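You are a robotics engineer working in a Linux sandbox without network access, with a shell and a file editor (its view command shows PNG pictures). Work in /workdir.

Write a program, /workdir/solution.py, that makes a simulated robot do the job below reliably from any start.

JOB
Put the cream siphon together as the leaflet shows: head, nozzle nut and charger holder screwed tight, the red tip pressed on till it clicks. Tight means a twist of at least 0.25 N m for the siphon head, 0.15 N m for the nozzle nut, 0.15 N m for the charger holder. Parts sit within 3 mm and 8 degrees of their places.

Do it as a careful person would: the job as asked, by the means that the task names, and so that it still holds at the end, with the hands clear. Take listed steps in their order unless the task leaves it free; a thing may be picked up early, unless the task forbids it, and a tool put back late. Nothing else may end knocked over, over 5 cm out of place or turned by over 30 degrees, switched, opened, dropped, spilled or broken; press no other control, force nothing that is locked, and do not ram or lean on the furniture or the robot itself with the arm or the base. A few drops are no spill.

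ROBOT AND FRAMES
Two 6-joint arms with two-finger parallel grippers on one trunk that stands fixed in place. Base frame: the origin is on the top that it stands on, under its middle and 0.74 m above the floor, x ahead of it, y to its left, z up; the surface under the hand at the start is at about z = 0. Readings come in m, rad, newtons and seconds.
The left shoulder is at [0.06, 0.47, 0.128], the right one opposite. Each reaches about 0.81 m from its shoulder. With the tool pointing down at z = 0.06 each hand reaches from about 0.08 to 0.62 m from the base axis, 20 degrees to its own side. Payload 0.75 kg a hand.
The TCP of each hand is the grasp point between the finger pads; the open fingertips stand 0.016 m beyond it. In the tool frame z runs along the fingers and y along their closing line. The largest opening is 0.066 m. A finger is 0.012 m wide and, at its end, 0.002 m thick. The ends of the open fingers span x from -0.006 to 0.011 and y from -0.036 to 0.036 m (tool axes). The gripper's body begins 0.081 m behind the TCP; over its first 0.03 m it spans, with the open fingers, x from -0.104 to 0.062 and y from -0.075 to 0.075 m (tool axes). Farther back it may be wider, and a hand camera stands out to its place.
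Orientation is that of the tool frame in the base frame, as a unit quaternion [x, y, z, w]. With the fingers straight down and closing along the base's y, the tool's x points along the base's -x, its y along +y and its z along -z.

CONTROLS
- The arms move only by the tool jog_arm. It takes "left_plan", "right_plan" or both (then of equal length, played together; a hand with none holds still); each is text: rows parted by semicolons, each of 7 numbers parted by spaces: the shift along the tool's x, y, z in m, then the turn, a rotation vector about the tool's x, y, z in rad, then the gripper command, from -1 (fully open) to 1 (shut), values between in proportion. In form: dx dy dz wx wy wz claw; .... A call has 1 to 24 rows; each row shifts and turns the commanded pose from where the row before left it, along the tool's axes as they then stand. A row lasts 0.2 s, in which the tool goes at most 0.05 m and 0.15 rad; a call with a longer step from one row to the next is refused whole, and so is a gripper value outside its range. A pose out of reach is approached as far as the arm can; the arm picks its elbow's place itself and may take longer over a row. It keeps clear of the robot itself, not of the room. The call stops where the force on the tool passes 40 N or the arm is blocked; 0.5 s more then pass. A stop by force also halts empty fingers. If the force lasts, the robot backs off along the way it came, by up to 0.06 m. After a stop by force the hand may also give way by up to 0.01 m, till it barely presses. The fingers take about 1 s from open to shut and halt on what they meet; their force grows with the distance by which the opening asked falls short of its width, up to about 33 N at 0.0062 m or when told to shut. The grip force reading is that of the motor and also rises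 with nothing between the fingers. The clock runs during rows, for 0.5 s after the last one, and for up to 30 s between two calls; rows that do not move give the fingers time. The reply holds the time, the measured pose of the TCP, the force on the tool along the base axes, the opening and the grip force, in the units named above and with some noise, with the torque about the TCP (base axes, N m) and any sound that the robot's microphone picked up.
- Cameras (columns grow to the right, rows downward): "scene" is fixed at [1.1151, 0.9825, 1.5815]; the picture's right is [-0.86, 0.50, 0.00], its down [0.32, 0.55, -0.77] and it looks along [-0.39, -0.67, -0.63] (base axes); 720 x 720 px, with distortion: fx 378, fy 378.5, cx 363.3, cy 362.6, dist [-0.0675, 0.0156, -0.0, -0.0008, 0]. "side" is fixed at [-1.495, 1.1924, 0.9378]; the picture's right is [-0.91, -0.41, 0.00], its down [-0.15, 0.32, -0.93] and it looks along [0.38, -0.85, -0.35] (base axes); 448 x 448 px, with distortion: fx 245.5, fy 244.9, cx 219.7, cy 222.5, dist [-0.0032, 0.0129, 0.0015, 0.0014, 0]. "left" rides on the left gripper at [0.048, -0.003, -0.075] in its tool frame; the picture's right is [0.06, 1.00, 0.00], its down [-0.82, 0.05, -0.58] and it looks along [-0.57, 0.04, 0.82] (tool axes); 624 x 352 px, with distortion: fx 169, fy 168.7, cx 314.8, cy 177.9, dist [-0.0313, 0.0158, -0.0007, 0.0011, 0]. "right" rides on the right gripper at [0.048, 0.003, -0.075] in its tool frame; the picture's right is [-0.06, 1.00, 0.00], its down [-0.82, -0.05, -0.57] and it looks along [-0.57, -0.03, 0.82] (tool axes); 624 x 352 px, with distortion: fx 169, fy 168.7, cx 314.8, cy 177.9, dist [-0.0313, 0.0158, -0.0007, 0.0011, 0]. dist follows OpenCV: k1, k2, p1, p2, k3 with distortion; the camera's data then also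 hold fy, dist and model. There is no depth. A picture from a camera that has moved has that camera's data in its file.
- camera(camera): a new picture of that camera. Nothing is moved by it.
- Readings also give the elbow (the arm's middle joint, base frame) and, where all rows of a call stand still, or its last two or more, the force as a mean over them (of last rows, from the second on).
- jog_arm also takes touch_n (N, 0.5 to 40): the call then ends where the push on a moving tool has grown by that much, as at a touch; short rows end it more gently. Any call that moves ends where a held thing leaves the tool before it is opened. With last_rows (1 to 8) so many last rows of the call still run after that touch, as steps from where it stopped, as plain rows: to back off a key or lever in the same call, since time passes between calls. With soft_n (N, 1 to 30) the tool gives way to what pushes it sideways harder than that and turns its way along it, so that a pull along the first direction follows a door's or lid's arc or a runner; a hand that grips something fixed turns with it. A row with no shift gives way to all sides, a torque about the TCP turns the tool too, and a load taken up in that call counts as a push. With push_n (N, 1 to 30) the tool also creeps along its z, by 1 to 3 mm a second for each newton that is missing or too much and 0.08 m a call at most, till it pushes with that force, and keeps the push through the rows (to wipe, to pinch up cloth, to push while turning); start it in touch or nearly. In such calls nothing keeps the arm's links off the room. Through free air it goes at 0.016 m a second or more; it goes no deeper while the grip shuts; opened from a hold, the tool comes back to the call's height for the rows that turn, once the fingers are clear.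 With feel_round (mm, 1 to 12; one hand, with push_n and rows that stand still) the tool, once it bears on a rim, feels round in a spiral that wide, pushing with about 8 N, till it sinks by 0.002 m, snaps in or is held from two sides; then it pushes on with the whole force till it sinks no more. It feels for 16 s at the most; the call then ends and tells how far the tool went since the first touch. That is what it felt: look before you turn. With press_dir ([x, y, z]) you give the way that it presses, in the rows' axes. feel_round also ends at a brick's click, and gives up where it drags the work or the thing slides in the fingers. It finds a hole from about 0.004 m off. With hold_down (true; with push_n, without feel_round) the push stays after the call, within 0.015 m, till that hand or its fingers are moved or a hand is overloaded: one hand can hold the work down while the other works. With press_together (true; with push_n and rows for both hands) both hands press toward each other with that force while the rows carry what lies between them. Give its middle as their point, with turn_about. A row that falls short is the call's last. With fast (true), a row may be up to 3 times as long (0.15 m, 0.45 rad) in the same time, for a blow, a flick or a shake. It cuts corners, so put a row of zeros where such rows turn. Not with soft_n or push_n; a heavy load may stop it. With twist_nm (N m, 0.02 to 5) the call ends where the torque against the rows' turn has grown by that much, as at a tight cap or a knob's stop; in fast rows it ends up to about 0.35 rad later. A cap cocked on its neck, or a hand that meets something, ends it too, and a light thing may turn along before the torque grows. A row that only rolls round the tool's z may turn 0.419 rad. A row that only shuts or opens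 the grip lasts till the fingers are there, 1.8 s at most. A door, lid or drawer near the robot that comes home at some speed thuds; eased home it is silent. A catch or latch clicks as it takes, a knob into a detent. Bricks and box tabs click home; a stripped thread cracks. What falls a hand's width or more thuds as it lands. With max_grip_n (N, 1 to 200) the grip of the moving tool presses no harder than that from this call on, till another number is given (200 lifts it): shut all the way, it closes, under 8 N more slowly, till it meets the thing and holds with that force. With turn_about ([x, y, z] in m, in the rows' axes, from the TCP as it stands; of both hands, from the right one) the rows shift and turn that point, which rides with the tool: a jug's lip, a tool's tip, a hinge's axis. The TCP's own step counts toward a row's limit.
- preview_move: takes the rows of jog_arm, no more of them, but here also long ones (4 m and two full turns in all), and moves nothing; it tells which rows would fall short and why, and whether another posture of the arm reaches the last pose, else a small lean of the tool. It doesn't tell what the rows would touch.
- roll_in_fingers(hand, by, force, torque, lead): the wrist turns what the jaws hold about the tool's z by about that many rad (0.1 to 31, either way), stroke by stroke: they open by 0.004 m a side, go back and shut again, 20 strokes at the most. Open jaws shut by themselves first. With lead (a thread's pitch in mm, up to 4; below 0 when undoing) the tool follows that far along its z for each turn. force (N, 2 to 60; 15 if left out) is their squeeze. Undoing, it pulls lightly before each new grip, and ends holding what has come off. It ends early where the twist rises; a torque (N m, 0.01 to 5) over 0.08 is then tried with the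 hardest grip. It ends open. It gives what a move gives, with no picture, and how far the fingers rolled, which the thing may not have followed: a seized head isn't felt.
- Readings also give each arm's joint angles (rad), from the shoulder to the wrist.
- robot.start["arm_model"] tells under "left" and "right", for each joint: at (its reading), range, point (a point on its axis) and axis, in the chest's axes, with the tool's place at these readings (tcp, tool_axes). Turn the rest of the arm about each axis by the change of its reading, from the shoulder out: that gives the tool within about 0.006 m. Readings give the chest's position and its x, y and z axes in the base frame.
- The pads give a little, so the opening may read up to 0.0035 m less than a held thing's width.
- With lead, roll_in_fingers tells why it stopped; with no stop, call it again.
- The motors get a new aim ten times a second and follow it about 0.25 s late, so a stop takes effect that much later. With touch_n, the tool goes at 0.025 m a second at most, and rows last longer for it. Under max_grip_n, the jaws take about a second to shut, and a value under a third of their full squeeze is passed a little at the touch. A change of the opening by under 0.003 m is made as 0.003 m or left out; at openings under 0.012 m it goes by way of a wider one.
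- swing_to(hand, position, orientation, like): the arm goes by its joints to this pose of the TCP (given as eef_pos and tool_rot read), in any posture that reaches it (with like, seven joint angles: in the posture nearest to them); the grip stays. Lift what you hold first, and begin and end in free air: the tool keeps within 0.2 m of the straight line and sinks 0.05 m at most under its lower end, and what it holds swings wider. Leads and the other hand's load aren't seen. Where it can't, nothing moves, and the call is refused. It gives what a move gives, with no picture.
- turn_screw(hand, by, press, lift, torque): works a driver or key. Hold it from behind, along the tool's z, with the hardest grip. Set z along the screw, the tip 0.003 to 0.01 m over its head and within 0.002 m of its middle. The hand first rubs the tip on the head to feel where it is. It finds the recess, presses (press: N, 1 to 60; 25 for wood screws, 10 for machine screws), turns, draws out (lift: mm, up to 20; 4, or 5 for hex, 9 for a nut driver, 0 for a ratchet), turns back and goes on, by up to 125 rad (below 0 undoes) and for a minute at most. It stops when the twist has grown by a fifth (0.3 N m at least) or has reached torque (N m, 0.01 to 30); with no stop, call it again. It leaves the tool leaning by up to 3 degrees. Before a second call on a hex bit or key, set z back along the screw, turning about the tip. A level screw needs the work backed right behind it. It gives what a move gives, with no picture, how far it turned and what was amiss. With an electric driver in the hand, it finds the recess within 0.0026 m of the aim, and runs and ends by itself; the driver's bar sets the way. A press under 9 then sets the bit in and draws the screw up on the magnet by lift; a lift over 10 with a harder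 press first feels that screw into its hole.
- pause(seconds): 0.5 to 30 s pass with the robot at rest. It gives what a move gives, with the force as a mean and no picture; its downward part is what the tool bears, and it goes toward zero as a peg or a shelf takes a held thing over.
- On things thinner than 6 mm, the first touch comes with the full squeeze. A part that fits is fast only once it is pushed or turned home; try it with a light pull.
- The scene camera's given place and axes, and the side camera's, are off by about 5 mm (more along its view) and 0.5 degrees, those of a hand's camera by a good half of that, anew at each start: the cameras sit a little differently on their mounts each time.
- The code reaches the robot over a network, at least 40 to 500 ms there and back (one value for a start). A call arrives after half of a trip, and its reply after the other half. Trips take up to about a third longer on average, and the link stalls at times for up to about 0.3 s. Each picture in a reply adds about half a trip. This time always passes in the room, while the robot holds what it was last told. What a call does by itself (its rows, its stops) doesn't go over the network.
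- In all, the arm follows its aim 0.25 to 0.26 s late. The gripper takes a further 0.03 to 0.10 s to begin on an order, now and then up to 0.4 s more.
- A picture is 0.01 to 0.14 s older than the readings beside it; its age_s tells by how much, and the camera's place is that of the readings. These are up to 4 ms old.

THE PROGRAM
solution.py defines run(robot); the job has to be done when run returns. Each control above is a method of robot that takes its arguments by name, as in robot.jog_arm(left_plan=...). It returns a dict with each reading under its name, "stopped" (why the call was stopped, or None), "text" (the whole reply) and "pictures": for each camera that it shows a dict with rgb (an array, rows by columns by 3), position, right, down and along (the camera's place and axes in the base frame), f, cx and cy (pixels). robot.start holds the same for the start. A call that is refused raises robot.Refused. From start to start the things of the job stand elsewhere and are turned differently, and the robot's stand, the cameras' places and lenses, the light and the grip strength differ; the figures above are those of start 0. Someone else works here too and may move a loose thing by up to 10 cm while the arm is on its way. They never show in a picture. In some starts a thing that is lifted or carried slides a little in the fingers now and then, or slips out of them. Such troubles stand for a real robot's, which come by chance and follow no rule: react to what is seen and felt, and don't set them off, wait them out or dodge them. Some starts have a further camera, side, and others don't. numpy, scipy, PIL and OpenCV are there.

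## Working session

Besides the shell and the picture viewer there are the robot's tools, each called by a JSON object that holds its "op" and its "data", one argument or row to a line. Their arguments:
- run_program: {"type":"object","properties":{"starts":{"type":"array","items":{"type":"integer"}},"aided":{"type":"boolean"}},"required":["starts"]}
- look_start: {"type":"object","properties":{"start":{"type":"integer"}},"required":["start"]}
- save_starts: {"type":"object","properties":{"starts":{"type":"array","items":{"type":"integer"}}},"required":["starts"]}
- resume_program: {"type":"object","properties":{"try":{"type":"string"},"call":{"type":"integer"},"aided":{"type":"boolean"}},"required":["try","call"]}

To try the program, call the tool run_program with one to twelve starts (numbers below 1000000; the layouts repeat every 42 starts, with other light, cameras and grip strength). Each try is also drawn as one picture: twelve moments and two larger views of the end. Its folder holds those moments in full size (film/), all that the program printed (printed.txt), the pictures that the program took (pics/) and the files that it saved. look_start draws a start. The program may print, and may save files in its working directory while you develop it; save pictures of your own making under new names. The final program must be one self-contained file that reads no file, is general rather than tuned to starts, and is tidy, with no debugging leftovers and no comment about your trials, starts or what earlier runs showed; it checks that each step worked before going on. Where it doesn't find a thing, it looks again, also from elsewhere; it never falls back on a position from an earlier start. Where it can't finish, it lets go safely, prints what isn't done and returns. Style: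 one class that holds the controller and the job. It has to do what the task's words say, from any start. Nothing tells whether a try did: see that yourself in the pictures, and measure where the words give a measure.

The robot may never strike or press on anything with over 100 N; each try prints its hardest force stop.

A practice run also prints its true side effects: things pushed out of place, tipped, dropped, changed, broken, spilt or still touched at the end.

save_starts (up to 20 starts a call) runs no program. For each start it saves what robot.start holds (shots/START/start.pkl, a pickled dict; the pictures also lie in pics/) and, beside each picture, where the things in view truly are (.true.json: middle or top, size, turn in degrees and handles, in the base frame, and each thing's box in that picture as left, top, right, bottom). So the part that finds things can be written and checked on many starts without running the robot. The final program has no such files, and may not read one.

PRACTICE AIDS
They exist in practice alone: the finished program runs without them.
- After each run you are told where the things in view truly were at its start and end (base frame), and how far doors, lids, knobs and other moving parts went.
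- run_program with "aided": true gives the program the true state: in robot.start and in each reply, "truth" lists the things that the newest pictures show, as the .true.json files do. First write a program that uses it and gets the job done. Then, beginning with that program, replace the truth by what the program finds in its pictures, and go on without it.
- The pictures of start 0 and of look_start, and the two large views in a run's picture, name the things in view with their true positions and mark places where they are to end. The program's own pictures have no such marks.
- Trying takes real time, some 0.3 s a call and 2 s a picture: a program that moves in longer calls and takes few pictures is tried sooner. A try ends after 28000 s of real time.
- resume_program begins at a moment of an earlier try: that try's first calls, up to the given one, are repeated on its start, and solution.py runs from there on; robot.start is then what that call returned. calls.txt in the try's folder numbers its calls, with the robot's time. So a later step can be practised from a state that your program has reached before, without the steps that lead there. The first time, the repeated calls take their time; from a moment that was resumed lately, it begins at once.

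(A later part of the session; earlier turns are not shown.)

```bash
cd /workdir && cat src/c_fit.py src/c_seek.py
```

```text
# ---------------------------------------------------------------- fitting outlines to pictures


def unhidden(view, points, screens):
    """Which points the picture shows, past the hands and the screens (name: place)."""
    seen = in_sight(view, points)
    for name, place in screens.items():
        for body in SHAPES[name]:
            back = invert(place @ body.place)
            seen[seen] = ~behind_solid(body, apply(back, view.camera[:3, 3]), apply(back, points[seen]))
    return seen


def visible_outline(view, parts, screens, spacing=2.0):
    """The outline points of the parts (name: place) that the picture can show; the screens only hide."""
    eye, pieces = view.camera[:3, 3], []
    for name, place in parts.items():
        stride = max(1, round(spacing * length(middle_of(name, place) - eye) / view.lens.focal[0] / SAMPLE))
        for body in SHAPES[name]:
            M = place @ body.place
            points, tangents, normals, weights, contour = outline(body, apply(invert(M), eye), stride)
            pieces.append((apply(M, points), tangents @ M[:3, :3].T, normals @ M[:3, :3].T, weights, contour, np.full(len(points), name)))
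    columns = [np.concatenate(column) for column in zip(*pieces)]
    seen = unhidden(view, columns[0], {**screens, **parts})
    return [column[seen] for column in columns]


def edges_near(view, parts, screens, reach):
    """For each outline point the picture's edges across it, within reach pixels: their offsets and strengths."""
    points, tangents, normals, weights, contour, names = visible_outline(view, parts, screens)
    if len(points) < 4:
        return None
    pixels = project(view.lens, view.camera, points)
    slopes = np.stack([project(view.lens, view.camera, points + 1e-5 * e) - pixels for e in np.eye(3)], -1) / 1e-5
    along = unit((slopes @ tangents[..., None])[..., 0])
    across = along[:, ::-1] * (-1, 1)
    across *= np.where((across * (slopes @ normals[..., None])[..., 0]).sum(1) < 0, -1, 1)[:, None]
    steps = np.arange(-2 * reach - 3, 2 * reach + 4) / 2
    line = pixels[:, None] + across[:, None] * steps[:, None]
    colours = sum(sample(view.smooth, line + k * along[:, None]) for k in (-1.0, 0.0, 1.0)) / 3
    change = ndimage.convolve1d(length(colours[:, 2:] - colours[:, :-2]), [0.25, 0.5, 0.25], 1)
    before, here, after = change[:, 1:-3], change[:, 2:-2], change[:, 3:-1]
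    peak = (here >= before) & (here > after)
    offsets = steps[3:-3] + peak * 0.25 * (after - before) / np.maximum(2 * here - before - after, 1e-6)
    strengths = peak * here ** 2 / (here ** 2 + 5.0 ** 2)
    best = np.argsort(-strengths, 1)[:, :reach + 1]
    return Record(points=points, pixels=pixels, across=across, weights=weights, names=names, contour=contour, slopes=(across[:, None] @ slopes)[:, 0],
                  offsets=np.take_along_axis(offsets, best, 1), strengths=np.take_along_axis(strengths, best, 1))


def agreement(offsets, strengths, shift, width):
    return strengths * np.exp(-0.5 * ((offsets - shift[..., None]) / width) ** 2)


def group(parts, shift, tilt=0.0, spin=0.0, pivot=None):
    """Parts that move as one, with the spread of their place: shift (m), tilt and spin about the vertical (rad)."""
    name, place = next(iter(parts.items()))
    spread = np.r_[np.broadcast_to(shift, 3), tilt, tilt, spin] + 1e-6
    return Record(parts=dict(parts), spread=spread, pivot=middle_of(name, place) if pivot is None else np.array(pivot), score=0.0, tint=0.0)


def fit(groups, views, screens=(), slack=0.0004, reaches=(6, 3, 2)):
    """Moves the groups till their outlines lie on the pictures' edges. Each camera may be off by its slack."""
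    slack = np.broadcast_to(slack, len(views))
    spread = np.concatenate([g.spread for g in groups] + [np.repeat(slack + 1e-6, 3)])
    total = np.zeros(len(spread))
    screens = dict(screens)
    for reach in reaches:
        everything = {**screens, **{name: place for g in groups for name, place in g.parts.items()}}
        found, blocks, owners = [], [], []
        for i, g in enumerate(groups):
            g.score, g.views = 0.0, views
            for j, view in enumerate(views):
                edges = edges_near(view, g.parts, everything, reach)
                if edges:
                    block = np.zeros((len(edges.points), len(spread)))
                    block[:, 6 * i:6 * i + 6] = np.hstack([edges.slopes, np.cross(edges.points - g.pivot, edges.slopes)])
                    block[:, 6 * len(groups) + 3 * j:][:, :3] = -edges.slopes
                    found.append(edges)
                    blocks.append(block)
                    owners.append(np.full(len(block), i))
        if not found:
            return groups
        J, owner = np.vstack(blocks), np.concatenate(owners)
        offsets, strengths, weights = (np.concatenate([getattr(e, key) for e in found]) for key in ("offsets", "strengths", "weights"))
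        change = np.zeros(len(spread))
        for width in np.geomspace(0.5 * reach, max(0.5, 0.2 * reach), 10):
            shares = agreement(offsets, strengths, J @ change, width)
            shares *= (0.4 * weights / width ** 2 / (shares.sum(1) + 0.15))[:, None]
            information = J.T @ (J * shares.sum(1)[:, None]) + np.diag(spread ** -2)
            change = np.linalg.solve(information, J.T @ (shares * offsets).sum(1) - total / spread ** 2)
        total += change
        met = agreement(offsets, strengths, J @ change, 0.7).max(1)
        views = [nudged(view, shift) for view, shift in zip(views, change[6 * len(groups):].reshape(-1, 3))]
        for i, g in enumerate(groups):
            shift, R = change[6 * i:6 * i + 3], rotation(change[6 * i + 3:6 * i + 6])
            g.parts, g.pivot, g.views = moved(g.parts, pose(R, g.pivot + shift - R @ g.pivot)), g.pivot + shift, views
            g.score = (met * weights)[owner == i].sum() / (weights[owner == i].sum() + 5)
    return groups


def nudged(view, shift):
    """The view with its hand taken to be that much elsewhere."""
    (to_tool, hulls), other = view.hands
    return Record(**{**vars(view), "camera": shifted(view.camera, shift), "hands": [(to_tool @ pose(p=-shift), hulls), other]})


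def best_of(fits, lead=0.025):
    """The best of several fits of the same groups; the first, unless another is better by the lead."""
    return max(fits, key=lambda groups: sum(g.score + 0.3 * g.tint for g in groups) + lead * (groups is fits[0]))


def edge_maps(view):
    """For eight directions, how plainly an edge runs across that direction at each pixel."""
    if "edges" not in view.maps:
        gx, gy = (cv2.Sobel(view.smooth, cv2.CV_32F, *order, scale=0.125) for order in ((1, 0), (0, 1)))
        xx, xy, yy = (gx * gx).sum(2), (gx * gy).sum(2), (gy * gy).sum(2)
        doubled = np.arange(8)[:, None, None] * np.pi / 4
        maps = ((xx - yy) * np.cos(doubled) + 2 * xy * np.sin(doubled)) / (xx + yy + 4.0 ** 2)
        view.maps["edges"] = np.float16([cv2.GaussianBlur(np.float32(np.maximum(m, 0) ** 2 + 0.5 * np.minimum(m, 0)), (0, 0), 0.7) for m in maps])
    return view.maps["edges"]


def sweep(view, points, tangents, weights, reach):
    """How well an outline meets the picture's edges when shifted by up to reach pixels each way."""
    total = np.zeros((2 * reach + 1, 2 * reach + 1), np.float32)
    pixels = project(view.lens, view.camera, points)
    along = project(view.lens, view.camera, points + 1e-4 * tangents) - pixels
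    directions = np.round(np.arctan2(along[:, 0], -along[:, 1]) * 8 / np.pi).astype(int) % 8
    maps = np.pad(edge_maps(view), ((0, 0), (reach, reach), (reach, reach)))
    for (x, y), direction, weight in zip(np.round(pixels).astype(int), directions, weights):
        total += np.float32(weight) * maps[direction, y:y + 2 * reach + 1, x:x + 2 * reach + 1]
    return total / (weights.sum() + 10)


def search(parts, views, screens, span, rise=0.004):
    """The shift, within the span and the rise, that best lays the parts' outlines on the pictures' edges; and its score."""
    shifts = np.stack(np.meshgrid(*(np.arange(-round(r / MM), round(r / MM) + 1) * MM for r in (span, span, rise))), -1).reshape(-1, 3)
    scores = -0.03 * ((shifts / (span, span, rise + 1e-6)) ** 2).sum(1)
    for view in views:
        points, tangents, _, weights, _, _ = visible_outline(view, parts, screens, 2.5)
        if len(points):
            moves = project(view.lens, view.camera, points.mean(0) + shifts) - project(view.lens, view.camera, points.mean(0))
            reach = int(min(np.abs(moves).max(), 80)) + 2
            spread = cv2.dilate(sweep(view, points, tangents, weights, reach), np.ones((2 + (len(views) > 1),) * 2))
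            scores += ndimage.map_coordinates(spread, (moves + reach).T[::-1], order=1) / len(views)
    return shifts[scores.argmax()], scores.max()


def sought(parts, views, screens, span, rise=0.004):
    return moved(parts, pose(p=search(parts, views, screens, span, rise)[0]))


# ---------------------------------------------------------------- seeking parts on the table

SPOT = 0.003  # the map of the table in which parts are sought
SPOTS = np.stack(np.meshgrid(np.arange(-0.09, 0.66, SPOT), np.arange(-0.6, 0.6, SPOT), [0.0], indexing="ij"), -1)[:, :, 0]
TINTS = ("blue", "yellow", "red", "pink", "black", "steel", "busy", "green", "board")
# The patches that each part makes: tint, size, and the heights over the table at which to look (mm).
LOOKS = {"tip": [("red", 7, (8, 19))], "gasket": [("blue", 16, (8, 19))], "holder": [("black", 12, (13, 24))],
         "bottle": [("busy", 18, (142,)), ("black", 18, (13,))], "head": [("steel", 18, (32, 44))],
         "piston": [("yellow", 4, (8, 13, 24, 32))], "charger": [("pink", 6, (8, 19, 44))], "nut": [("steel", 8, (13, 24))]}


def ramp(values, none, full):
    return np.clip((values - none) / (full - none), 0, 1)


def table_colours(view):
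    """The logarithms of the colours that the picture shows on the middle of the table."""
    points = SPOTS[60:180:6, 80:320:6].reshape(-1, 3)
    return np.log(sample(view.smooth, project(view.lens, view.camera, points)) + 5)[in_sight(view, points)]


def tint_maps(view, wood):
    """How much each pixel has of each tint, judged against the colour of the wood; last, whether it is free of the hands."""
    if "tints" not in view.maps:
        colours = np.log(view.smooth + 5) - np.float32(wood)
        red, yellow = colours[..., 0] - colours[..., 1], colours[..., 1] - colours[..., 2]
        light = colours.mean(2) - float(np.median(np.r_[(table_colours(view) - wood).mean(1), 0]))
        gx, gy = (cv2.Sobel(light, cv2.CV_32F, *order, scale=0.125) for order in ((1, 0), (0, 1)))
        xx, xy, yy = (cv2.GaussianBlur(m, (0, 0), 2.0) for m in (gx * gx, gx * gy, gy * gy))
        busy = ramp(np.sqrt(np.abs(xx + yy - np.hypot(xx - yy, 2 * xy)) / 2), 0.012, 0.05)
        grid = np.dstack(np.meshgrid(*(np.arange(2.5, size, 6) for size in view.lens.size)))
        free = in_sight(view, apply(view.camera, 0.6 * rays_of(view.lens, grid)), 4).reshape(grid.shape[:2])
        view.maps["tints"] = np.uint8(255 * np.dstack([
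            ramp(red + yellow, -0.5, -0.75) * ramp(light, 0.3, 0.1), ramp(yellow, 0.16, 0.3) * ramp(np.abs(red), 0.3, 0.2), ramp(red, 0.3, 0.45),
            ramp(red - yellow, 0.15, 0.23) * ramp(red, 0.33, 0.25), ramp(light, -0.2, -0.5) * ramp(np.abs(red + 0.1), 0.3, 0.2),
            (ramp(red + yellow, -0.18, -0.36) + busy) / 2, busy, ramp(red - yellow, -0.2, -0.35) * ramp(red, -0.15, -0.3),
            ramp(yellow, -0.2, 0.2) * ramp(red, -0.2, 0), cv2.resize(np.float32(free), tuple(view.lens.size)) > 0.99]))
    return view.maps["tints"]


def votes(views, woods, points):
    """For a sheet of points, the mean of each tint over the pictures that show them."""
    total = 0
    for view in views:
        pixels = np.round(project(view.lens, view.camera, points)).clip(0, view.lens.size - 1).astype(int)
        tints = np.float32(tint_maps(view, woods[view.hand])[pixels[..., 1], pixels[..., 0]]) / 255
        inside = ((pixels > 0) & (pixels < view.lens.size - 1)).all(-1)
        total = total + tints * np.float32(tints[..., -1] * inside * 0.3 / length(points - view.camera[:3, 3]).clip(0.25))[..., None]
    return dict(zip(TINTS + ("weight",), np.moveaxis(np.dstack([total[..., :-1] / (total[..., -1:] + 0.6), total[..., -1]]), -1, 0)))


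def patches(shares, size):
    """How plainly a patch of this size (m) stands out from all round it."""
    smooth = ndimage.gaussian_filter(shares, 0.7 * size / SPOT)
    return smooth - ndimage.grey_opening(smooth, 2 * int(2.2 * size / SPOT + 2) + 1)


def board_pose(shares):
    """The place of the rectangle whose inside differs most from its outside, just by its edge."""
    best = (-np.inf,)
    middle = (np.array(shares.shape[::-1]) - 1) / 2
    for angle in np.radians(np.arange(0, 180, 1.0)):
        size = max(shares.shape)
        R = turn(2, -angle)[:2, :2]
        warp = np.column_stack([R, middle - R @ (size / 2, size / 2)])
        turned = cv2.warpAffine(shares, warp, (size, size), flags=cv2.WARP_INVERSE_MAP | cv2.INTER_LINEAR, borderMode=cv2.BORDER_REPLICATE)
        sizes = [2 * np.round(BOARD_SIZE[::-1] / SPOT / 2 - 0.5).astype(int) + 1 + grow for grow in (-8, 0, 8)]
        sums = np.diff([cv2.boxFilter(turned, -1, tuple(box), normalize=False) for box in sizes], axis=0)
        inner, outer = sums / np.diff(np.prod(sizes, 1))[:, None, None]
        _, contrast, _, spot = cv2.minMaxLoc(inner - outer)
        best = max(best, (contrast, angle, *(warp @ (*spot, 1))[::-1]))
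    return pose(turn(2, best[1]), SPOTS[0, 0] + SPOT * np.array([*best[2:], 0]))


def peaks(name, layers, allowed):
    """The spots that look most like the part, best first, with how much they do."""
    likeness = np.mean([np.max([patches(layers(z)[tint], size * MM) for z in heights], 0) for tint, size, heights in LOOKS[name]], 0) * allowed
    for _ in range(8):
        top = np.unravel_index(likeness.argmax(), likeness.shape)
        strength = likeness[top]
        if strength < 0.08:
            return
        around = length(SPOTS - SPOTS[top])
        labels = ndimage.label((likeness > 0.6 * strength) & (around < max(0.03, min(HEIGHT[name], 0.06))))[0]
        patch = labels == labels[top]
        yield np.average(SPOTS[patch], 0, likeness[patch]), strength
        likeness[ndimage.binary_dilation(patch, iterations=3)] = 0


def attitudes(name):
    """The ways in which the part can rest on something level: its axes, and the height of its middle."""
    headings, half = np.arange(16) * np.pi / 8, HEIGHT[name] / 2
    ways = [(turn(2, heading), half) for heading in (headings if name == "head" else [0])]
    if name in ("gasket", "piston", "holder"):
        ways.append((turn(0, np.pi), half))
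    if name in ("piston", "nut", "charger", "holder", "tip"):
        ways += [(turn(2, heading) @ turn(1, np.pi / 2), RADIUS[name]) for heading in headings]
    return ways


def lowest(name, place):
    rings = SHAPES[name][0].rings
    return place[2, 3] + (rings[:, 1] * place[2, 2] - rings[:, 0] * length(place[2, :2])).min()


def tint_share(name, place, views, woods, screens):
    """How much of the part's surface, as far as the pictures show it, has the part's tint. Steel may mirror any."""
    tint = LOOKS[name][0][0]
    if tint == "steel":
        return 1.0
    r, z = SHAPES[name][0].walls[:, :2, None].transpose(1, 0, 2)
    angles = np.arange(24) * np.pi / 12
    points = apply(place, np.dstack([r * np.cos(angles), r * np.sin(angles), z + 0 * angles]).reshape(-1, 3))
    shares = [0.0]
    for view in views:
        x, y = np.round(project(view.lens, view.camera, points[unhidden(view, points, {**screens, name: place})])).astype(int).T
        shares += list(tint_maps(view, woods[view.hand])[y, x, TINTS.index(tint)] / 255)
    return np.mean(shares)


def bore_shows(place, views):
    """How plainly the pictures show a dark bore in the holder's first end, up to 1; negative where they show that end shut."""
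    evidence = 0.0
    disc = apply(place, [(0, 0, 0)] + [(0.005 * np.cos(a), 0.005 * np.sin(a), 0) for a in range(6)])
    wall = turn(2, np.linspace(-0.8, 0.8, 5))[:, None, :, 0] * RADIUS["holder"] + np.outer(np.linspace(0.015, 0.06, 7), UP)
    for view in views:
        toward = view.camera[:3, 3] - disc[0]
        facing = -unit(toward) @ place[:3, 2]
        if facing > 0.3 and in_sight(view, disc).all():
            flanks = apply(pose(frame(place[:3, 2], toward), disc[0]), wall)
            end, flank = (np.median(sample(view.smooth, project(view.lens, view.camera, lines)), (-2, -1)).min() + 3 for lines in (disc, flanks))
            evidence += (ramp(end / flank, 0.85, 0.5) * 2 - 1) * ramp(facing / length(toward), 1.0, 5.0)
    return np.clip(evidence, -1, 1)
```

```bash
cd /workdir && cat src/d_motion.py
```

```text
# ---------------------------------------------------------------- the job

CELL = 0.01  # the map of what stands round the parts
MAP_CORNER = np.array([-0.3, -0.8, 0.0])
MAP = MAP_CORNER + CELL * np.moveaxis(np.indices((120, 161, 50)), 0, -1)
MAP_X, MAP_Y = MAP[:, :, 0, 0], MAP[:, :, 0, 1]
BOARD, BOARD_SIZE = 0.01, np.array([0.5, 0.28])  # the parts lie on the table or on a board this thick and large
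NEST = np.array([0.1245, 0.067, 0.0])  # the board has a round nest about here and one opposite
LEAFLET = (0.42, 0.27)  # its width and height
FOUND, SURE = 0.38, 0.52  # the shares of an outline that must lie on edges
MARGIN = 0.02  # kept from everything on the way
GAP = 0.008  # between an open finger and the part
APPROACH, LIFT, HOVER = 0.04, 0.035, 0.03  # the straight stretches to a grasp, up from it, and down to a mouth
STROKE = 2.6  # the wrist rolls that far each way
SURPLUS = 0.15  # threads are twisted that much harder than asked (N m)
ATTEMPTS = 7
# Poses of the right hand for the first pictures (x, y, z, heading, tilt, lean); the left hand mirrors them.
SURVEY = [(0.33, -0.40, 0.29, 0.8, 0.6, -0.2), (0.22, -0.45, 0.22, 1.4, 0.6, 0.1), (0.14, -0.36, 0.30, 2.5, 0.0, -0.3),
          (0.12, -0.30, 0.24, 1.4, 0.7, -0.1), (0.14, -0.20, 0.26, 0.4, 0.7, 0.3), (0.22, -0.28, 0.23, 1.5, -0.4, -0.6),
          (0.31, -0.24, 0.28, 2.8, -0.3, 0.3), (0.25, 0.00, 0.22, 2.6, -0.3, -0.2), (0.13, -0.07, 0.23, -0.2, -0.2, -0.3),
          (0.24, -0.13, 0.28, -0.6, -0.2, 0.2), (0.29, -0.14, 0.22, 0.1, 0.3, 0.0)]
REST = (0.24, -0.42, 0.28, 0.3, 0.0, 0.0)


class SiphonJob:
    """The controller of both arms and the steps of the leaflet."""

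    class Trouble(Exception):
        """A step did not go as it should."""

    class Lost(Trouble):
        """A part is not found, however the robot looks for it."""

    def __init__(self, robot):
        self.robot = robot
        self.random = np.random.default_rng(0)
        self.arms = {}
        for hand, side in SIDE.items():
            model, picture = robot.start["arm_model"][hand], robot.start["pictures"][hand]
            q = np.delete(model["at"], 2)
            self.arms[hand] = Record(side=side, q=q, aim=chain(side, q)[0], play=np.zeros(6), grip=-1.0, opening=WIDEST, load=None,
                                     strained=False, ahead=np.zeros((0, 6)), errors=np.zeros(len(ERROR_SPREAD)), lens=lens_of(picture),
                                     mount=invert(chain(side, q)[0]) @ picture_pose(picture))
        self.places = {}  # where the parts that are in no hand stand or lie
        self.built = {"bottle": 0.0}  # what is put together so far, with the height of each part on its base
        self.driven = set()  # the parts that have been screwed or pressed, and so may not be lifted off again
        self.turner = None  # the hand that works from above while the other holds the bottle
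        self.sounds = []
        self.board = np.eye(4)
        self.set_relief(np.where(MAP_X > 0.47, 0.27, 0.15))

    # ------------------------------------------------------------ moving

    def call(self, name, **arguments):
        reply = getattr(self.robot, name)(**arguments)
        self.sounds += [str(reply["heard"])] if reply.get("heard") else []
        for hand, arm in self.arms.items():
            if hand + "_eef_pos" in reply:
                q = np.delete(reply[hand + "_joint angles"], 2)
                J = jacobian(arm.side, q)[:3]
                rest = reply[hand + "_eef_pos"] - chain(arm.side, q)[0][:3, 3]
                arm.q = q + np.linalg.solve(J.T @ J + 0.03 * np.eye(6), J.T @ rest)
                arm.opening = reply[hand + "_grip_width"]
        return reply

    def tool(self, hand):
        arm = self.arms[hand]
        return true_tool(arm.side, arm.errors, arm.q)

    def angles(self, hand, tools):
        """The joint readings, in both wrist postures, at which the tool truly has these poses."""
        arm = self.arms[hand]
        q = postures(arm.side, invert(foot_pose(arm.side, arm.errors)) @ tools) - arm.errors[:6]
        return q - arm.errors[6:12] * weight_torque(arm.side, q)

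    def aimed(self, hand):
        arm = self.arms[hand]
        q = nearest(postures(arm.side, arm.aim), arm.q)
        return arm.q if np.isnan(q).any() or np.abs(q - arm.q).max() > 0.5 else q

    def send(self, hand, aims, grip=None, **options):
        """Plays commanded poses as rows, and keeps track of the commanded pose."""
        arm = self.arms[hand]
        arm.grip = arm.grip if grip is None else grip
        steps = []
        for before, after in zip([arm.aim, *aims], aims):
            step = invert(before) @ after
            only_rolls = length(step[:3, 3]) + length(step[2, :2]) < 1e-7
            count = int(max(length(step[:3, 3]) / 0.048, length(rotvec(step[:3, :3])) / (0.415 if only_rolls else 0.145))) + 1
            steps += list(between(before, after, np.arange(1, count + 1) / count))
        for batch in np.array_split(steps, (len(steps) + 23) // 24):
            moves = invert(np.array([arm.aim, *batch[:-1]])) @ batch
            rows = np.column_stack([moves[:, :3, 3], rotvec(moves[:, :3, :3]), np.full(len(batch), arm.grip)])
            reply = self.call("jog_arm", **{hand + "_plan": "; ".join(" ".join(f"{v:.6f}" for v in row) for row in rows)}, **options)
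            arm.aim = batch[-1]
            reply["stopped"] = reply["stopped"] or "out of reach" in reply["text"]
            if reply["stopped"]:
                arm.aim, arm.play, arm.strained = chain(arm.side, arm.q)[0], np.zeros(6), True
                break
        return reply

    def follow(self, hand, path, hop=0.0):
        """Moves the joints along a path of readings, leading each joint by its dead band.

        The arm ignores the least changes of its aim, unless they come with a hop."""
        arm = self.arms[hand]
        start, aimed = arm.q, self.aimed(hand)
        play, aims = arm.play, []
        for before, q in zip([start, *path], path):
            play = np.clip(play + 8 * (q - before), -PLAY, PLAY)
            aims.append(q + aimed - start + play - arm.play)
        aims, arm.play = list(chain(arm.side, aims)[0]), play
        reply = self.send(hand, [shifted(aims[0], hop * UP)] * bool(hop) + aims)
        if arm.load and arm.opening < 0.4 * GRIPS[arm.load.name].width:
            load, arm.load = arm.load, None
            if length((self.tool(hand) - load.taken_at)[:2, 3]) < 0.03:
                self.places[load.name] = load.taken_at @ load.place
            raise self.Trouble(f"the {load.name} slipped out of the {hand} hand")
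        if reply["stopped"]:
            raise self.Trouble(f"the {hand} arm was stopped on its way")
        return reply

    def line(self, hand, goal, step=0.015, start=None):
        """Joint readings along the straight way of the tool to the goal, or None."""
        arm = self.arms[hand]
        path = [arm.q if start is None else start]
        here = true_tool(arm.side, arm.errors, path[0])
        move = invert(here) @ goal
        count = int(max(length(move[:3, 3]), 0.15 * length(rotvec(move[:3, :3]))) / step) + 1
        for options in self.angles(hand, between(here, goal, np.arange(1, count + 1) / count)):
            path.append(nearest(options, path[-1]))
        path = np.array(path[1:])
        return path if ((path > LOWEST) & (path < HIGHEST)).all() else None

    def glide(self, hand, goal, step=0.015):
        path = self.line(hand, goal, step)
        if path is None:
            raise self.Trouble(f"the {hand} hand cannot reach on")
        return self.follow(hand, path)

    def settle(self, hand, goal, within=0.0005, point=PAD, rise=0.001, tries=8):
        """Brings a point of the tool to its goal in small corrections, judged by the readings, unless it bears on something."""
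        arm = self.arms[hand]
        for _ in range(tries):
            tool = self.tool(hand)
            miss, askew = apply(goal, point) - apply(tool, point), rotvec(goal[:3, :3] @ tool[:3, :3].T)
            self.note("   settle", (miss * 1000).round(1), (askew * 1000).round())
            if length(miss[:2]) < within and abs(miss[2]) < rise and length(askew) < 0.035:
                break
            miss[2] -= np.clip(miss[2], -rise / 2, rise / 2)
            weights = 1 / np.array([0.0001, 0.0001, 0.0002, 0.01, 0.01, 0.01])
            J = jacobian(arm.side, arm.q + arm.errors[:6], point) * weights[:, None]
            change = np.linalg.solve(J.T @ J + np.diag([1e4, 1e5, 1e4, 3e3, 3e3, 1e3]), J.T @ (np.r_[miss, askew] * weights))
            if self.follow(hand, [arm.q + 0.8 * change], hop=0.002)[hand + "_ft_force"][2] > 12 and miss[2] < 0:
                break

    def set_grip(self, hand, opening=None, **options):
        """Opens the fingers that far, or shuts them."""
        arm = self.arms[hand]
        grip = 1.0 if opening is None else float(np.clip(1 - 2 * opening / WIDEST, -1, 1))
        return self.send(hand, [arm.aim], grip, **options)

    # ------------------------------------------------------------ keeping clear

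    def set_relief(self, heights):
        """Makes the distance map from the heights of what stands on the table, and from the robot's trunk."""
        z = MAP[0, 0, :, 2]
        trunk = np.hypot(MAP_X[..., None] + 0.25 * (z - 0.1).clip(0), MAP_Y[..., None]) < np.where(z < 0.1, 0.05, 0.03)
        feet = np.hypot(MAP_X - SHOULDER[0], np.abs(MAP_Y) - SHOULDER[1])[..., None] < np.where(z < 0.03, 0.11, 0.095) * (z < 0.15)
        self.field = np.float32(CELL * (ndimage.distance_transform_edt(~(trunk | feet | (z < heights[..., None]))) - 0.5))

    def from_relief(self, points):
        return ndimage.map_coordinates(self.field, np.moveaxis((points - MAP_CORNER) / CELL, -1, 0), order=1, mode="nearest")

    def balls(self, hand, q, opening=None, loaded=True):
        """Centres and radii of the balls that cover the hand, what it holds, and the arm."""
        arm = self.arms[hand]
        own = hand_balls(arm.opening if opening is None else opening)
        if loaded and arm.load:
            held = part_balls(arm.load.name)
            own = np.vstack([own, np.column_stack([apply(arm.load.place, held[:, :3]), held[:, 3]])])
        tool, _, pivots = chain(arm.side, true_angles(arm.side, arm.errors, np.atleast_2d(q)))
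        shares = np.linspace(0, 1, 7)[:-1, None]
        links = [pivots[:, [a]] * (1 - s) + pivots[:, [b]] * s for a, b, s in ((2, 3, shares), (2, 0, shares[:3]))]
        centres = apply(foot_pose(arm.side, arm.errors), np.concatenate([apply(tool, own[:, :3]), *links], 1))
        return centres, np.r_[own[:, 3], np.full(9, 0.045)]

    def without(self, *names):
        return {name: place for name, place in self.places.items() if name not in names}

    def past_board(self, points):
        """How far the points lie outside the board's edge; negative over the board."""
        sides = np.abs(apply(invert(self.board), points)[..., :2]) - BOARD_SIZE / 2
        return length(sides.clip(0)) + sides.max(-1).clip(max=0)

    def clearance(self, hand, q, opening=None, loaded=True, things=None, sink=0.0, alone=False):
        """For each set of readings the least distance of the arm from things, the table and the other arm, now and on its way ahead.

        For the fingers and their load, the table and the board count as lower by the sink."""
        centres, radii = self.balls(hand, q, opening, loaded)
        z = centres[..., 2].copy()
        z[:, :2 * len(FINGER_BALLS)] += sink
        z[:, len(hand_balls(0)):-9] += sink
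        room = np.minimum(z, np.hypot(self.past_board(centres).clip(0), (z - BOARD).clip(0)))
        room = np.minimum(room, self.from_relief(centres))
        for name, place in (self.places if things is None else things).items():
            room = np.minimum(room, distance_to(name, place, centres))
        if not alone:
            other = self.arms[OTHER[hand]]
            stations, sizes = self.balls(OTHER[hand], np.vstack([other.q, other.ahead]))
            for others in stations:
                squares = (centres ** 2).sum(-1)[..., None] + (others ** 2).sum(-1) - 2 * centres @ others.T
                room = np.minimum(room, (np.sqrt(squares.clip(0)) - sizes).min(-1))
        return (room - radii).min(1)

    def reachable(self, hand, ways, spare=0.1):
        """Readings for each way (tool poses in a row) in its easier wrist posture, and its cost; infinite where there is none."""
        arm = self.arms[hand]
        q = np.swapaxes(self.angles(hand, ways), 1, 2)
        fine = ((q > LOWEST + spare) & (q < HIGHEST - spare)).all(-1) & (q[..., 2] > 0.55) & (np.abs(q[..., 4]) > BENT)
        fine &= (np.abs(q[..., 3]) < 2.0) & (np.abs(q[..., 0] - 1) < 1.7) & (np.abs(q - q[:, :, :1]).max(-1) < 1.2)
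        strain = 3 * (1.0 - q[..., 2]).clip(0) + 0.3 * q[..., 3] ** 2 + 2 * (0.6 - np.abs(q[..., 4])).clip(0) + 0.3 * (q[..., 4] < 0)
        cost = np.where(fine, 0.1 * length((q - arm.q) * TRAVEL) + strain, np.inf).max(-1)
        return q[np.arange(len(q)), cost.argmin(-1)], cost.min(-1)

    def rank(self, hand, ways, opening, things, graze=0.0):
        """Readings and costs of the ways, with narrow places counted in. The hand may graze things that deep."""
        q, cost = self.reachable(hand, ways)
        fine = np.isfinite(cost)
        if fine.any():
            room = self.clearance(hand, q[fine].reshape(-1, 6), opening, False, things, 0.003, True).reshape(fine.sum(), -1) + graze
            cost[fine] += np.where(room.min(1) > 0, (0.012 / (room.clip(0) + 0.002)).mean(1), np.inf)
        return q, cost

    def plan(self, hand, goal):
        """Corners of a free way through joint space to the goal, or None."""
        arm = self.arms[hand]
        ends = np.array([arm.q, goal])
        room = self.clearance(hand, ends)

        def free(a, b):
            q = np.linspace(a, b, int(length((b - a) * TRAVEL) / 0.05) + 3)
            needed = (room - 0.002 + 0.04 * length((q[:, None] - ends) * TRAVEL)).min(1).clip(max=MARGIN)
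            return (self.clearance(hand, q) > needed).all()

        if free(*ends):
            return [goal]
        tools = true_tool(arm.side, arm.errors, ends)
        nodes = [*ends, self.rest_angles(hand)]
        for end, tool in zip(ends, tools):
            lifts = [z * UP - back * tool[:3, 2] for z in (0, 0.04, 0.09, 0.16) for back in (0, 0.05, 0.11) if z + back]
            nodes += [nearest(options, end) for options in self.angles(hand, shifted(tool, np.array(lifts)))]
            nodes += list(end - np.outer((0.12, 0.25, 0.45), (0, 1, 0, 0, 0, 0)))
        shares = self.random.random((70, 1))
        nodes += list(ends[0] * shares + ends[1] * (1 - shares) + self.random.normal((0, -0.3, 0, 0, 0, 0), (0.3, 0.25, 0.3, 0.3, 0.4, 0.5), (70, 6)))
        extra = np.array(nodes[2:])
        extra = extra[((extra > LOWEST + 0.08) & (extra < HIGHEST - 0.08)).all(1) & (extra[:, 2] > 0.55) & (np.abs(extra[:, 4]) > BENT)]
        nodes = np.vstack([ends, extra[self.clearance(hand, extra) > min(MARGIN, room.min() + 0.004)]])
        costs, checked = length((nodes[:, None] - nodes) * TRAVEL) + 0.15, set()
        costs[0, 1] = costs[1, 0] = np.inf
        for _ in range(300):
            before = csgraph.dijkstra(costs, indices=1, return_predecessors=True)[1]
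            if before[0] < 0:
                return None
            way = [0]
            while way[-1] != 1:
                way.append(before[way[-1]])
            for a, b in zip(way, way[1:]):
                if (a, b) not in checked and not free(nodes[a], nodes[b]):
                    costs[a, b] = costs[b, a] = np.inf
                    break
                checked.add((a, b))
            else:
                return list(nodes[way[1:]])
        return None

    def stretch(self, hand, start, end):
        """Readings from the start to the end, about a row apart and closer at both ends."""
        arm = self.arms[hand]
        tools = chain(arm.side, np.linspace(start, end, 12))[0]
        steps = invert(tools[:-1]) @ tools[1:]
        rows = 11 * max(length(steps[:, :3, 3]).max() / 0.042, length(rotvec(steps[:, :3, :3])).max() / 0.135)
        count = int(rows * (1.3 if arm.load else 1)) + 1
        return list(start + np.outer(np.r_[0.35, np.arange(1, count), count - 0.35, count] / count, end - start))

    def travel(self, hand, goal, corners=None):
        """Goes to the readings by a free way. Where the wrist passes through straight, the arm is swung by its joints."""
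        arm = self.arms[hand]
        corners = corners or self.plan(hand, goal)
        if corners is None:
            raise self.Trouble(f"no free way for the {hand} arm")
        if arm.strained:
            self.swing(hand, arm.q)
        path = []
        for a, b in zip([arm.q, *corners], corners):
            if a[4] * b[4] < 0:
                shares = (np.array([-BENT, BENT]) + abs(a[4])) / abs(a[4] - b[4])
                before, after = a + np.outer(shares.clip(0, 1), b - a)
                self.follow(hand, path + self.stretch(hand, a, before))
                path, a = [], after if self.swing(hand, after + arm.play) else before
                self.note("   crossed", a is after, np.abs(arm.q - after).max())
            path += self.stretch(hand, a, b)
        self.follow(hand, path)
        if np.abs(arm.q - goal).max() > 0.15:
            arm.strained = True
            raise self.Trouble(f"the {hand} arm is not in the posture that was planned")

    def swing(self, hand, q):
        """Sets the commanded pose anew, to that of these joint angles. Tells whether the robot did so."""
        arm = self.arms[hand]
        aim = chain(arm.side, q)[0]
        with suppress(self.robot.Refused):
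            self.call("swing_to", hand=hand, position=aim[:3, 3].tolist(), orientation=Rotation.from_matrix(aim[:3, :3]).as_quat().tolist(),
                      like=np.insert(q, 2, 0.0).tolist())
            arm.aim, arm.play, arm.strained = aim, np.clip(q - arm.q, -PLAY, PLAY), False
        return arm.aim is aim

    def posed(self, hand, x, y, z, heading, tilt, lean):
        """The readings for a pose given for the right hand; mirrored for the left."""
        mirror = -SIDE[hand]
        return self.angles(hand, pose(pointing(mirror * heading, tilt, mirror * lean), (x, mirror * y, z)))[0]

    def rest_angles(self, hand):
        return self.posed(hand, *REST)

    def rest(self, hand):
        if np.abs(self.arms[hand].q - self.rest_angles(hand)).max() > 0.1:
            self.travel(hand, self.rest_angles(hand))

    # ------------------------------------------------------------ seeing

    def view_from(self, hand, picture=None, q=None):
        """What goes with a picture of this hand: the true place of its camera, and the hands in its way."""
        arm = self.arms[hand]
        view = Record(hand=hand, lens=arm.lens, maps={}, readings={h: a.q for h, a in self.arms.items()},
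                      hulls={h: hand_hulls(a.opening + 0.002 * bool(a.load), h != hand) for h, a in self.arms.items()})
        if picture:
            arm.q = nearest(postures(arm.side, picture_pose(picture) @ invert(arm.mount)), arm.q)
            view.rgb = np.ascontiguousarray(picture["rgb"], np.uint8)
            view.smooth = cv2.GaussianBlur(255 * (np.float32(view.rgb) / 255) ** 0.75, (0, 0), 0.6)
        view.readings[hand] = arm.q if q is None else q
        return self.place_view(view)

    def place_view(self, view):
        tools = {h: true_tool(a.side, a.errors, view.readings[h]) for h, a in self.arms.items()}
        arm = self.arms[view.hand]
        view.camera = tools[view.hand] @ true_mount(arm.errors, arm.mount)
        view.hands = [(invert(tools[h]), view.hulls[h]) for h in (view.hand, OTHER[view.hand])]
        return view

    def look(self, hand):
        return self.view_from(hand, self.call("camera", camera=hand)["pictures"][hand])

    def survey(self):
        """Pictures of the whole table from both hands."""
        views = []
        for hand in self.arms:
            self.rest(OTHER[hand])
            for spot in SURVEY:
                goal = self.posed(hand, *spot)
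                corners = (not self.places or self.clearance(hand, goal)[0] > MARGIN) and self.plan(hand, goal)
                if corners:
                    self.travel(hand, goal, corners)
                    views.append(self.look(hand))
        self.rest(hand)
        return views

    def calibrate(self, views):
        """Finds the errors of both arms from the pictures, and returns the points of the room that are well fixed."""
        readings = np.array([view.readings[view.hand] for view in views])
        hands = np.array([view.hand for view in views])

        def cameras_of(errors):
            cameras = np.zeros((len(views), 4, 4))
            for (hand, arm), own in zip(self.arms.items(), errors.reshape(2, -1)):
                cameras[hands == hand] = true_tool(arm.side, own, readings[hands == hand]) @ true_mount(own, arm.mount)
            return cameras

        found, spread = [features(view) for view in views], np.tile(ERROR_SPREAD, 2)
        errors = np.zeros(len(spread))
        for gate, widest, steps in ((0.16, 10, 14), (0.016, 2, 8), (0.011, 1, 6)):
            picture, track, rays = tracks(found, cameras_of(errors), gate)
            errors, points, scatter, miss = adjust_bundle(cameras_of, errors, spread, picture, track, rays, views[0].lens.focal[0],
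                                                          np.geomspace(widest, 0.3, steps).clip(0.5))
            self.note("calibrated", len(points), np.median(miss), np.bincount(picture, miss < 1))
        for arm, own in zip(self.arms.values(), errors.reshape(2, -1)):
            arm.errors = own
        for view in views:
            self.place_view(view)
        return points[(scatter < 0.01) & (np.bincount(track, miss < 1.0) >= 3)]
```

```bash
cd /workdir && cat src/e_see.py
```

```text
    def take_stock(self):
        """Calibrates the arms, and finds the board, the parts and what stands round them."""
        views = self.survey()
        self.read_room(views, self.calibrate(views))

    def read_room(self, views, points):
        self.woods = {hand: np.median(np.vstack([table_colours(view) for view in views if view.hand == hand]), 0) for hand in self.arms}
        tints = votes(views, self.woods, SPOTS + BOARD * UP)
        self.board = board_pose(tints["board"])
        self.set_relief(np.zeros(MAP_X.shape))
        self.seek(LOOKS, views)
        for name, side in (("nest", 1), ("other nest", -1)):
            found = self.match(name, apply(self.board, side * NEST), views)
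            self.places.update(found.parts if found else {})
        gap = np.median([lowest(name, place) - BOARD * (self.past_board(middle_of(name, place)) < 0) for name, place in self.places.items()] + [0])
        self.note("gap", gap)
        self.places = moved(self.places, pose(p=-gap * UP))
        for arm in self.arms.values():
            arm.errors[12:15] -= gap * UP
        self.map_room(points - gap * UP, tints["green"] > 0.3)

    def best_views(self, views, point, count, things):
        """The nearest pictures in which nothing hides the point."""
        def cost(view):
            line = point + np.outer(np.linspace(0, 1, 60), view.camera[:3, 3] - point)
            return length(line[-1] - point) + sum(distance_to(name, place, line).min() < 0.005 for name, place in things.items())
        return sorted((view for view in views if in_sight(view, point[None], margin=8)[0]), key=cost)[:count]

    def match(self, name, spot, views):
        """The best fit of the part, in any way that it can rest, near a spot of the table."""
        things = {other: place for other, place in self.without(name).items() if distance_to(other, place, spot) < HEIGHT[other] + 0.03}
        views = self.best_views(views, spot + (BOARD + min(HEIGHT[name] / 2, 2 * RADIUS[name])) * UP, 7, things)
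        edge = self.past_board(spot)
        outward = unit([self.past_board(spot + MM * e) - edge for e in np.eye(3)])
        guesses = []
        for R, height in attitudes(name) if views else ():
            reach = RADIUS[name] * abs(R[2, 2]) + HEIGHT[name] / 2 * abs(R[:, 2] @ outward)
            by_edge = abs(edge) < reach + 0.008
            for slope in (0, min(0.45, 0.8 * BOARD / reach)) if by_edge and reach > 0.012 else (0,):
                axes = rotation(slope * np.cross(UP, outward)) @ R
                guess = pose(axes, spot + (height + BOARD * (0.5 if by_edge else edge < 0)) * UP - axes[:, 2] * HEIGHT[name] / 2)
                shift, score = search({name: guess}, views[:4], {}, 0.008 + 0.5 * RADIUS[name], 0.004 + 0.004 * by_edge)
                guesses.append((score, shifted(guess, shift)))
        places = [place for _, place in sorted(guesses, key=lambda guess: -guess[0])[:3]]
        places += [self.places[name]] if places and name in self.places else []
        best = None
        for _ in range(2):
            for place in places:
                found, = fit([group({name: place}, 0.004, 0.06, 0.15)], views, things, *((0.0004, (5, 3, 2)) if len(views) > 3 else (0.0012, (8, 5, 3, 2))))
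                found.merit = found.score + 0.04 * (name == "holder" and bore_shows(found.parts[name], views))
                self.note("   match", name, spot, found.score, found.merit, found.parts[name][:3, 2])
                if not any(within(other, at, found.pivot, 0.002) for other, at in things.items()) and (not best or found.merit > best.merit):
                    best = found
            places = [end_over_end(name, best.parts[name])] if best and abs(best.parts[name][2, 2]) < 0.6 else []
        return best

    def seek(self, names, views, near=None):
        """Finds loose parts in the pictures, if asked only near a point; returns those that were not found."""
        layers = cache(lambda z: votes(views, self.woods, SPOTS + z * MM * UP))
        missing = []
        for name in names:
            allowed = self.from_relief(SPOTS + 0.015 * UP) > 0.002
            allowed &= near is None or length((SPOTS - near)[..., :2]) < 0.16
            for other, place in self.without(name).items():
                allowed &= ~within(other, place, SPOTS + middle_of(other, place)[2] * UP, 0.003) | (place[2, 3] > 0.1)
            best = (-np.inf, None)
            for spot, strength in peaks(name, layers, allowed):
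                found = self.match(name, spot, views)
                if found and found.score > FOUND and found.score + strength / 3 > best[0]:
                    best = (found.score + strength / 3, found)
                    if found.score > SURE:
                        break
            if best[1]:
                self.places[name] = best[1].parts[name]
                self.note("found", name, best[1].score, middle_of(name, self.places[name]), self.places[name][:3, 2])
            else:
                missing.append(name)
        return missing

    def map_room(self, points, cloth):
        """Takes what stands higher than the board, and is no part, for an obstacle."""
        points = points[(points[:, 2] > 0.04) & (points[:, 2] < 0.3)]
        for name, place in self.places.items():
            points = points[distance_to(name, place, points) > 0.025]
        for hand in self.arms:
            (centres,), radii = self.balls(hand, self.rest_angles(hand))
            points = points[(length(points[:, None] - centres) - radii).min(1) > 0.03]
        points = points[(length(points[:, :2]) > 0.1) & (length(np.abs(points[:, :2]) - SHOULDER[:2]) > 0.15)]
        from_leaflet = self.leaflet(points)
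        points = points[from_leaflet(points) > 0.025]
        heights = np.zeros(MAP_X.shape)
        heights[tuple(np.round((SPOTS[cloth] - MAP_CORNER) / CELL).astype(int).T[:2])] = 0.08
        for x, y, z in points[cKDTree(points).query_ball_point(points, 0.04, return_length=True) >= 3]:
            near = np.hypot(MAP_X - x, MAP_Y - y) < 0.02
            heights[near] = np.maximum(heights[near], z + 0.01)
        self.set_relief(ndimage.grey_closing(heights, 9))
        self.field = np.minimum(self.field, np.float32(from_leaflet(MAP)))
        self.note("relief", len(points))

    def leaflet(self, points):
        """The distance from the leaflet, as a function of points. The leaflet is the steep sheet that most of the given points lie on."""
        points = points[points[:, 0] > 0.25]
        if len(points) < 10:
            return lambda spots: np.ones(spots.shape[:-1])
        a, b, c = points[self.random.integers(len(points), size=(3, 500))]
        normals = unit(np.cross(b - a, c - a))
        on = (np.abs(((points - a[:, None]) * normals[:, None]).sum(-1)) < 0.006) & (length(normals[:, :2]) > 0.7)[:, None]
        points = points[on[on.sum(1).argmax()]]
        points = points[length(points - np.median(points, 0)) < 0.35]
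        middle = points.mean(0)
        front = np.linalg.svd(points - middle, full_matrices=False)[2][2]
        front, along = -np.sign(front[0]) * front, unit(np.cross(front, UP))
        ends = np.percentile(points @ along, (1, 99))
        half = np.ptp(ends) / 2 + np.clip(LEAFLET[0] - np.ptp(ends), 0.02, 0.08)
        self.note("leaflet", len(points), middle, front, along, ends, half)
        return lambda spots: np.maximum(np.maximum((spots - middle) @ front, spots[..., 2] - LEAFLET[1]), np.abs(spots @ along - ends.mean()) - half)

    def vantage(self, hand, marks, near, heights, unlike=(), facing=(0, 0, 0), room=0.025):
        """Readings from which the hand's camera sees the marks, from about that near and from another side than before."""
        arm, n = self.arms[hand], 4000
        middle = marks.mean(0)
        rise, bearing = self.random.uniform(*heights, n), self.random.uniform(-np.pi, np.pi, n)
        away = np.column_stack([np.cos(rise) * np.cos(bearing), np.cos(rise) * np.sin(bearing), np.sin(rise)])
        far = near * self.random.uniform(1, 2.2, n)
        aside = self.random.uniform((-0.5, -0.55), (0.5, 0.45), (n, 2))
        cameras = frame(-away, np.cross(-away, UP)) @ turn(2, self.random.uniform(-np.pi, np.pi, n))
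        cameras = cameras @ np.swapaxes(frame(np.column_stack([aside, np.ones(n)])), 1, 2)
        tools = pose(cameras, middle + away * far[:, None]) @ invert(true_mount(arm.errors, arm.mount))
        q, cost = self.reachable(hand, tools[:, None])
        q = q[:, 0]
        cost += 2.5 * np.log(far / near) + 0.3 * length(aside) - 3 * (away @ facing).clip(max=0.7)
        for eye in unlike:
            cost += 2.0 * np.abs(away @ unit(eye - middle)) ** 4
        order = np.argsort(cost)[:np.isfinite(cost).sum()]
        for batch in np.array_split(order, len(order) // 40 + 1):
            for i in batch[self.clearance(hand, q[batch], sink=-0.02) > room] if len(batch) else ():
                view = self.view_from(hand, q=q[i])
                hidden = ~in_sight(view, marks, margin=6)
                for name, place in self.places.items():
                    if length(apply(invert(place), middle)[:2]) > RADIUS[name]:
                        line = middle + np.outer(np.linspace(0, 1, 40), view.camera[:3, 3] - middle)
                        hidden |= distance_to(name, place, line).min() < 0.008
                corners = not hidden.any() and self.plan(hand, q[i])
                if corners:
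                    return corners
        return None

    def look_at(self, hand, marks, near, heights, unlike=(), facing=(0, 0, 0)):
        corners = self.vantage(hand, marks, near, heights, unlike, facing)
        if corners is None:
            return None
        self.travel(hand, corners[-1], corners)
        return self.look(hand)

    def look_round(self, name, place, count, near, heights=(0.55, 1.2), views=()):
        """More pictures of a place where a part should be, each from another side."""
        views = list(views)
        marks = apply(place, [(0, 0, 0), (0, 0, HEIGHT[name])] + [(RADIUS[name] * np.cos(a), RADIUS[name] * np.sin(a), HEIGHT[name] / 2) for a in range(6)])
        hands = sorted(self.arms, key=lambda hand: -SIDE[hand] * place[1, 3])
        for _ in range(count):
            facing = -place[:3, 2] * (name == "holder" and not views and abs(place[2, 2]) < 0.6)
            for hand in hands:
                view = self.look_at(hand, marks, near, heights, [view.camera[:3, 3] for view in views], facing)
                if view:
                    views.append(view)
                    break
        return views

    def locate(self, name):
        """Finds the exact place of a part on the table; seeks it round about, then on the whole table, if it is no longer there."""
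        for needed in (SURE - 0.05, FOUND + 0.03, FOUND):
            if name in self.places:
                place = self.places[name]
                spot = middle_of(name, place) * (1, 1, 0)
                views = self.look_round(name, place, 2, 0.1 + HEIGHT[name] / 2)
                found = self.match(name, spot, views)
                if found and found.score > needed:
                    self.places.update(found.parts)
                    return
                if not self.seek([name], self.look_round(name, place, 3, 0.22, views=views[1:]), spot):
                    continue
                del self.places[name]
            self.seek([name], self.survey())
        raise self.Lost(f"the {name} is nowhere to be seen")

    # ------------------------------------------------------------ the siphon so far

    def stand(self, place):
        """Takes the bottle to stand upright at this place, with its parts on it. Its x axis counts as that of the head."""
        heading = np.arctan2(place[1, 0], place[0, 0])
        self.places["bottle"] = pose(turn(2, heading), middle_of("bottle", place) - HEIGHT["bottle"] / 2 * UP)
        for name, height in list(self.built.items())[1:]:
            self.places[name] = self.seat(name, height)

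    def seat(self, name, height=None):
        """The frame on the part's axis at this height on its base, or at the mouth that it goes into or over."""
        seat = SEATS[name]
        return self.places[seat.base] @ pose(p=seat.axis + (height or seat.mouth) * UP)

    def refit_built(self, views, spins=(0.0,), **lead):
        """Fits all that is put together as one thing, also when turned by these angles."""
        parts, foot = {name: self.places[name] for name in self.built}, self.places["bottle"][:3, 3]
        shift = search(parts, views, {}, 0.01)[0]
        starts = [parts] + [moved(parts, shifted(about(foot, spin * UP), shift)) for spin in spins]
        found, = best_of([fit([group(start, (0.003, 0.003, 0.001), 0.0, 0.08 * ("head" in parts))], views, slack=0.001 * (len(views) > 1))
                          for start in starts], **lead)
        self.note("refit built", found.score, (found.parts["bottle"] - self.places["bottle"])[:3, 3] * 1000, rotvec((found.parts["bottle"] @ invert(self.places["bottle"]))[:3, :3])[2])
        if found.score < FOUND:
            raise self.Trouble("the bottle is not where it stood")
        self.stand(found.parts["bottle"])

    def find_siphon(self):
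        """Finds where the bottle stands, and how its head is turned."""
        spins = np.arange(20 if "head" in self.built else 1) * np.pi / 10
        for lost in ("bottle" not in self.places, True):
            if lost:
                self.locate("bottle")
            self.stand(self.places["bottle"])
            with suppress(self.Trouble):
                self.refit_built(self.look_round("bottle", self.places["bottle"], 2, 0.19, (0.5, 0.9)), spins)
                if "head" in self.built:
                    self.refit_built(self.look_round("head", self.places["head"], 2, 0.12, (0.5, 1.0)), spins, lead=0.0)
                return
        raise self.Trouble("the bottle is not seen standing")

    def fit_with_top(self, name, places, views, shift, tilt, lead, **pivot):
        """Fits a part together with the top of the siphon; the first picture's hand sets the frame.

        The part is expected at the first of the places, within about that shift and tilt; any other fit must be better by the lead.
        Returns its place, the share of its outline that lies on edges, and whether it has its own colour there."""
        below = {other: self.places[other] for other in self.built if other != name}
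        top = {other: place for other, place in below.items() if other not in ("bottle", "gasket") or "head" not in below}
        base = next(iter(top))

        def fitted(place, top, views, tilt=tilt):
            groups = [group({name: place}, shift, tilt, 0.06 * (name == "head"), **pivot), group(top, 0.002, 0.0, 0.02 * ("head" in top))]
            part, fixed = fit(groups, views, below, 0.003 * (np.arange(len(views)) > 0))
            part.tint = tint_share(name, part.parts[name], part.views, self.woods, {**below, **fixed.parts})
            return groups

        shown = sought(top, views[:1], {name: places[0]}, 0.008)
        agreed = views[:1] + [nudged(view, -search(shown, [view], {name: places[0]}, 0.012, 0.008)[0]) for view in views[1:]]
        first = best_of([fitted(places[0], top, views), fitted(places[0], shown, agreed)])
        shown, agreed = first[1].parts, first[1].views
        starts = [sought({name: place}, agreed, {**below, **shown}, 0.008, 0.008)[name] for place in places]
        expected = best_of([first, fitted(starts[0], shown, agreed)])
        part, fixed = best_of([expected] + [fitted(start, shown, agreed, 0.05) for start in [*starts, *places]], lead)
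        self.note("fit", name, part.score, (middle_of(name, part.parts[name]) - middle_of(name, places[0])) * 1000, "top", fixed.score, (fixed.parts[base] - top[base])[:3, 3] * 1000, "eye", (fixed.views[-1].camera - views[-1].camera)[:3, 3] * 1000, "tint", part.tint, "other" * (part is not expected[0]))
        self.note_fit(part.score, fixed.views, part.tint)
        if fixed.score < FOUND - 0.05:
            raise self.Trouble("the bottle is not where it stood")
        self.stand(fixed.parts[base] @ invert(top[base]) @ self.places["bottle"])
        return part.parts[name], part.score, part.tint > 0.3

    def inspect(self, name, views=None):
        """Looks whether the part is on its seat, and books it as built or not. Tells how far it is from home."""
        seat = SEATS[name]
        guess = self.seat(name, self.built.get(name, seat.loose))
        views = views or self.look_round(name, guess, 2, 0.09 + HEIGHT[name] / 2, (0.2, 0.7))
        guesses = [guess, shifted(guess, 0.004 * UP), self.seat(name, seat.mouth - 0.001)]
        if name == "head":
            guesses = pose(frame(UP, self.places.get(name, guess)[:3, 0]) @ turn(2, np.arange(20) * np.pi / 10), guess[:3, 3])
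        if name == "gasket":
            guesses += [guesses[1] @ pose(rotation(slant * axis)) for axis in turn(2, np.arange(8) * np.pi / 4)[:, 0] for slant in (0.14, 0.36)]
        place, score, tinted = self.fit_with_top(name, guesses, views, (0.001, 0.001, 0.003), 0.02, 0.03)
        off = apply(invert(self.seat(name, seat.home)), middle_of(name, place)) - HEIGHT[name] / 2 * UP
        askew = np.arccos(min(place[2, 2], 1.0))
        self.note("inspect", name, score, off * 1000, askew)
        sits = length(off[:2]) < 0.0028 and askew < min(0.16, 0.0024 / RADIUS[name])
        sits &= -0.0035 < off[2] < seat.loose - seat.home + (0.0075 if name in DRIVES else 0.0022)
        if tinted and score > FOUND + 0.04 and (sits or name in self.driven):
            self.built[name] = float(np.clip(seat.home + off[2], seat.home, seat.loose + 0.003 * (name == "tip")))
            self.stand(pose(frame(UP, (place if name == "head" else self.places["bottle"])[:3, 0]), self.places["bottle"][:3, 3]))
            return off[2] if sits else np.inf
        self.built.pop(name, None)
        if tinted and score > SURE - 0.03 and off[2] > -0.0035:
            self.places[name] = place
        elif self.on_siphon(name):
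            del self.places[name]
        return np.inf

    def on_siphon(self, name):
        return name in self.places and self.places[name][2, 3] > 0.11
```

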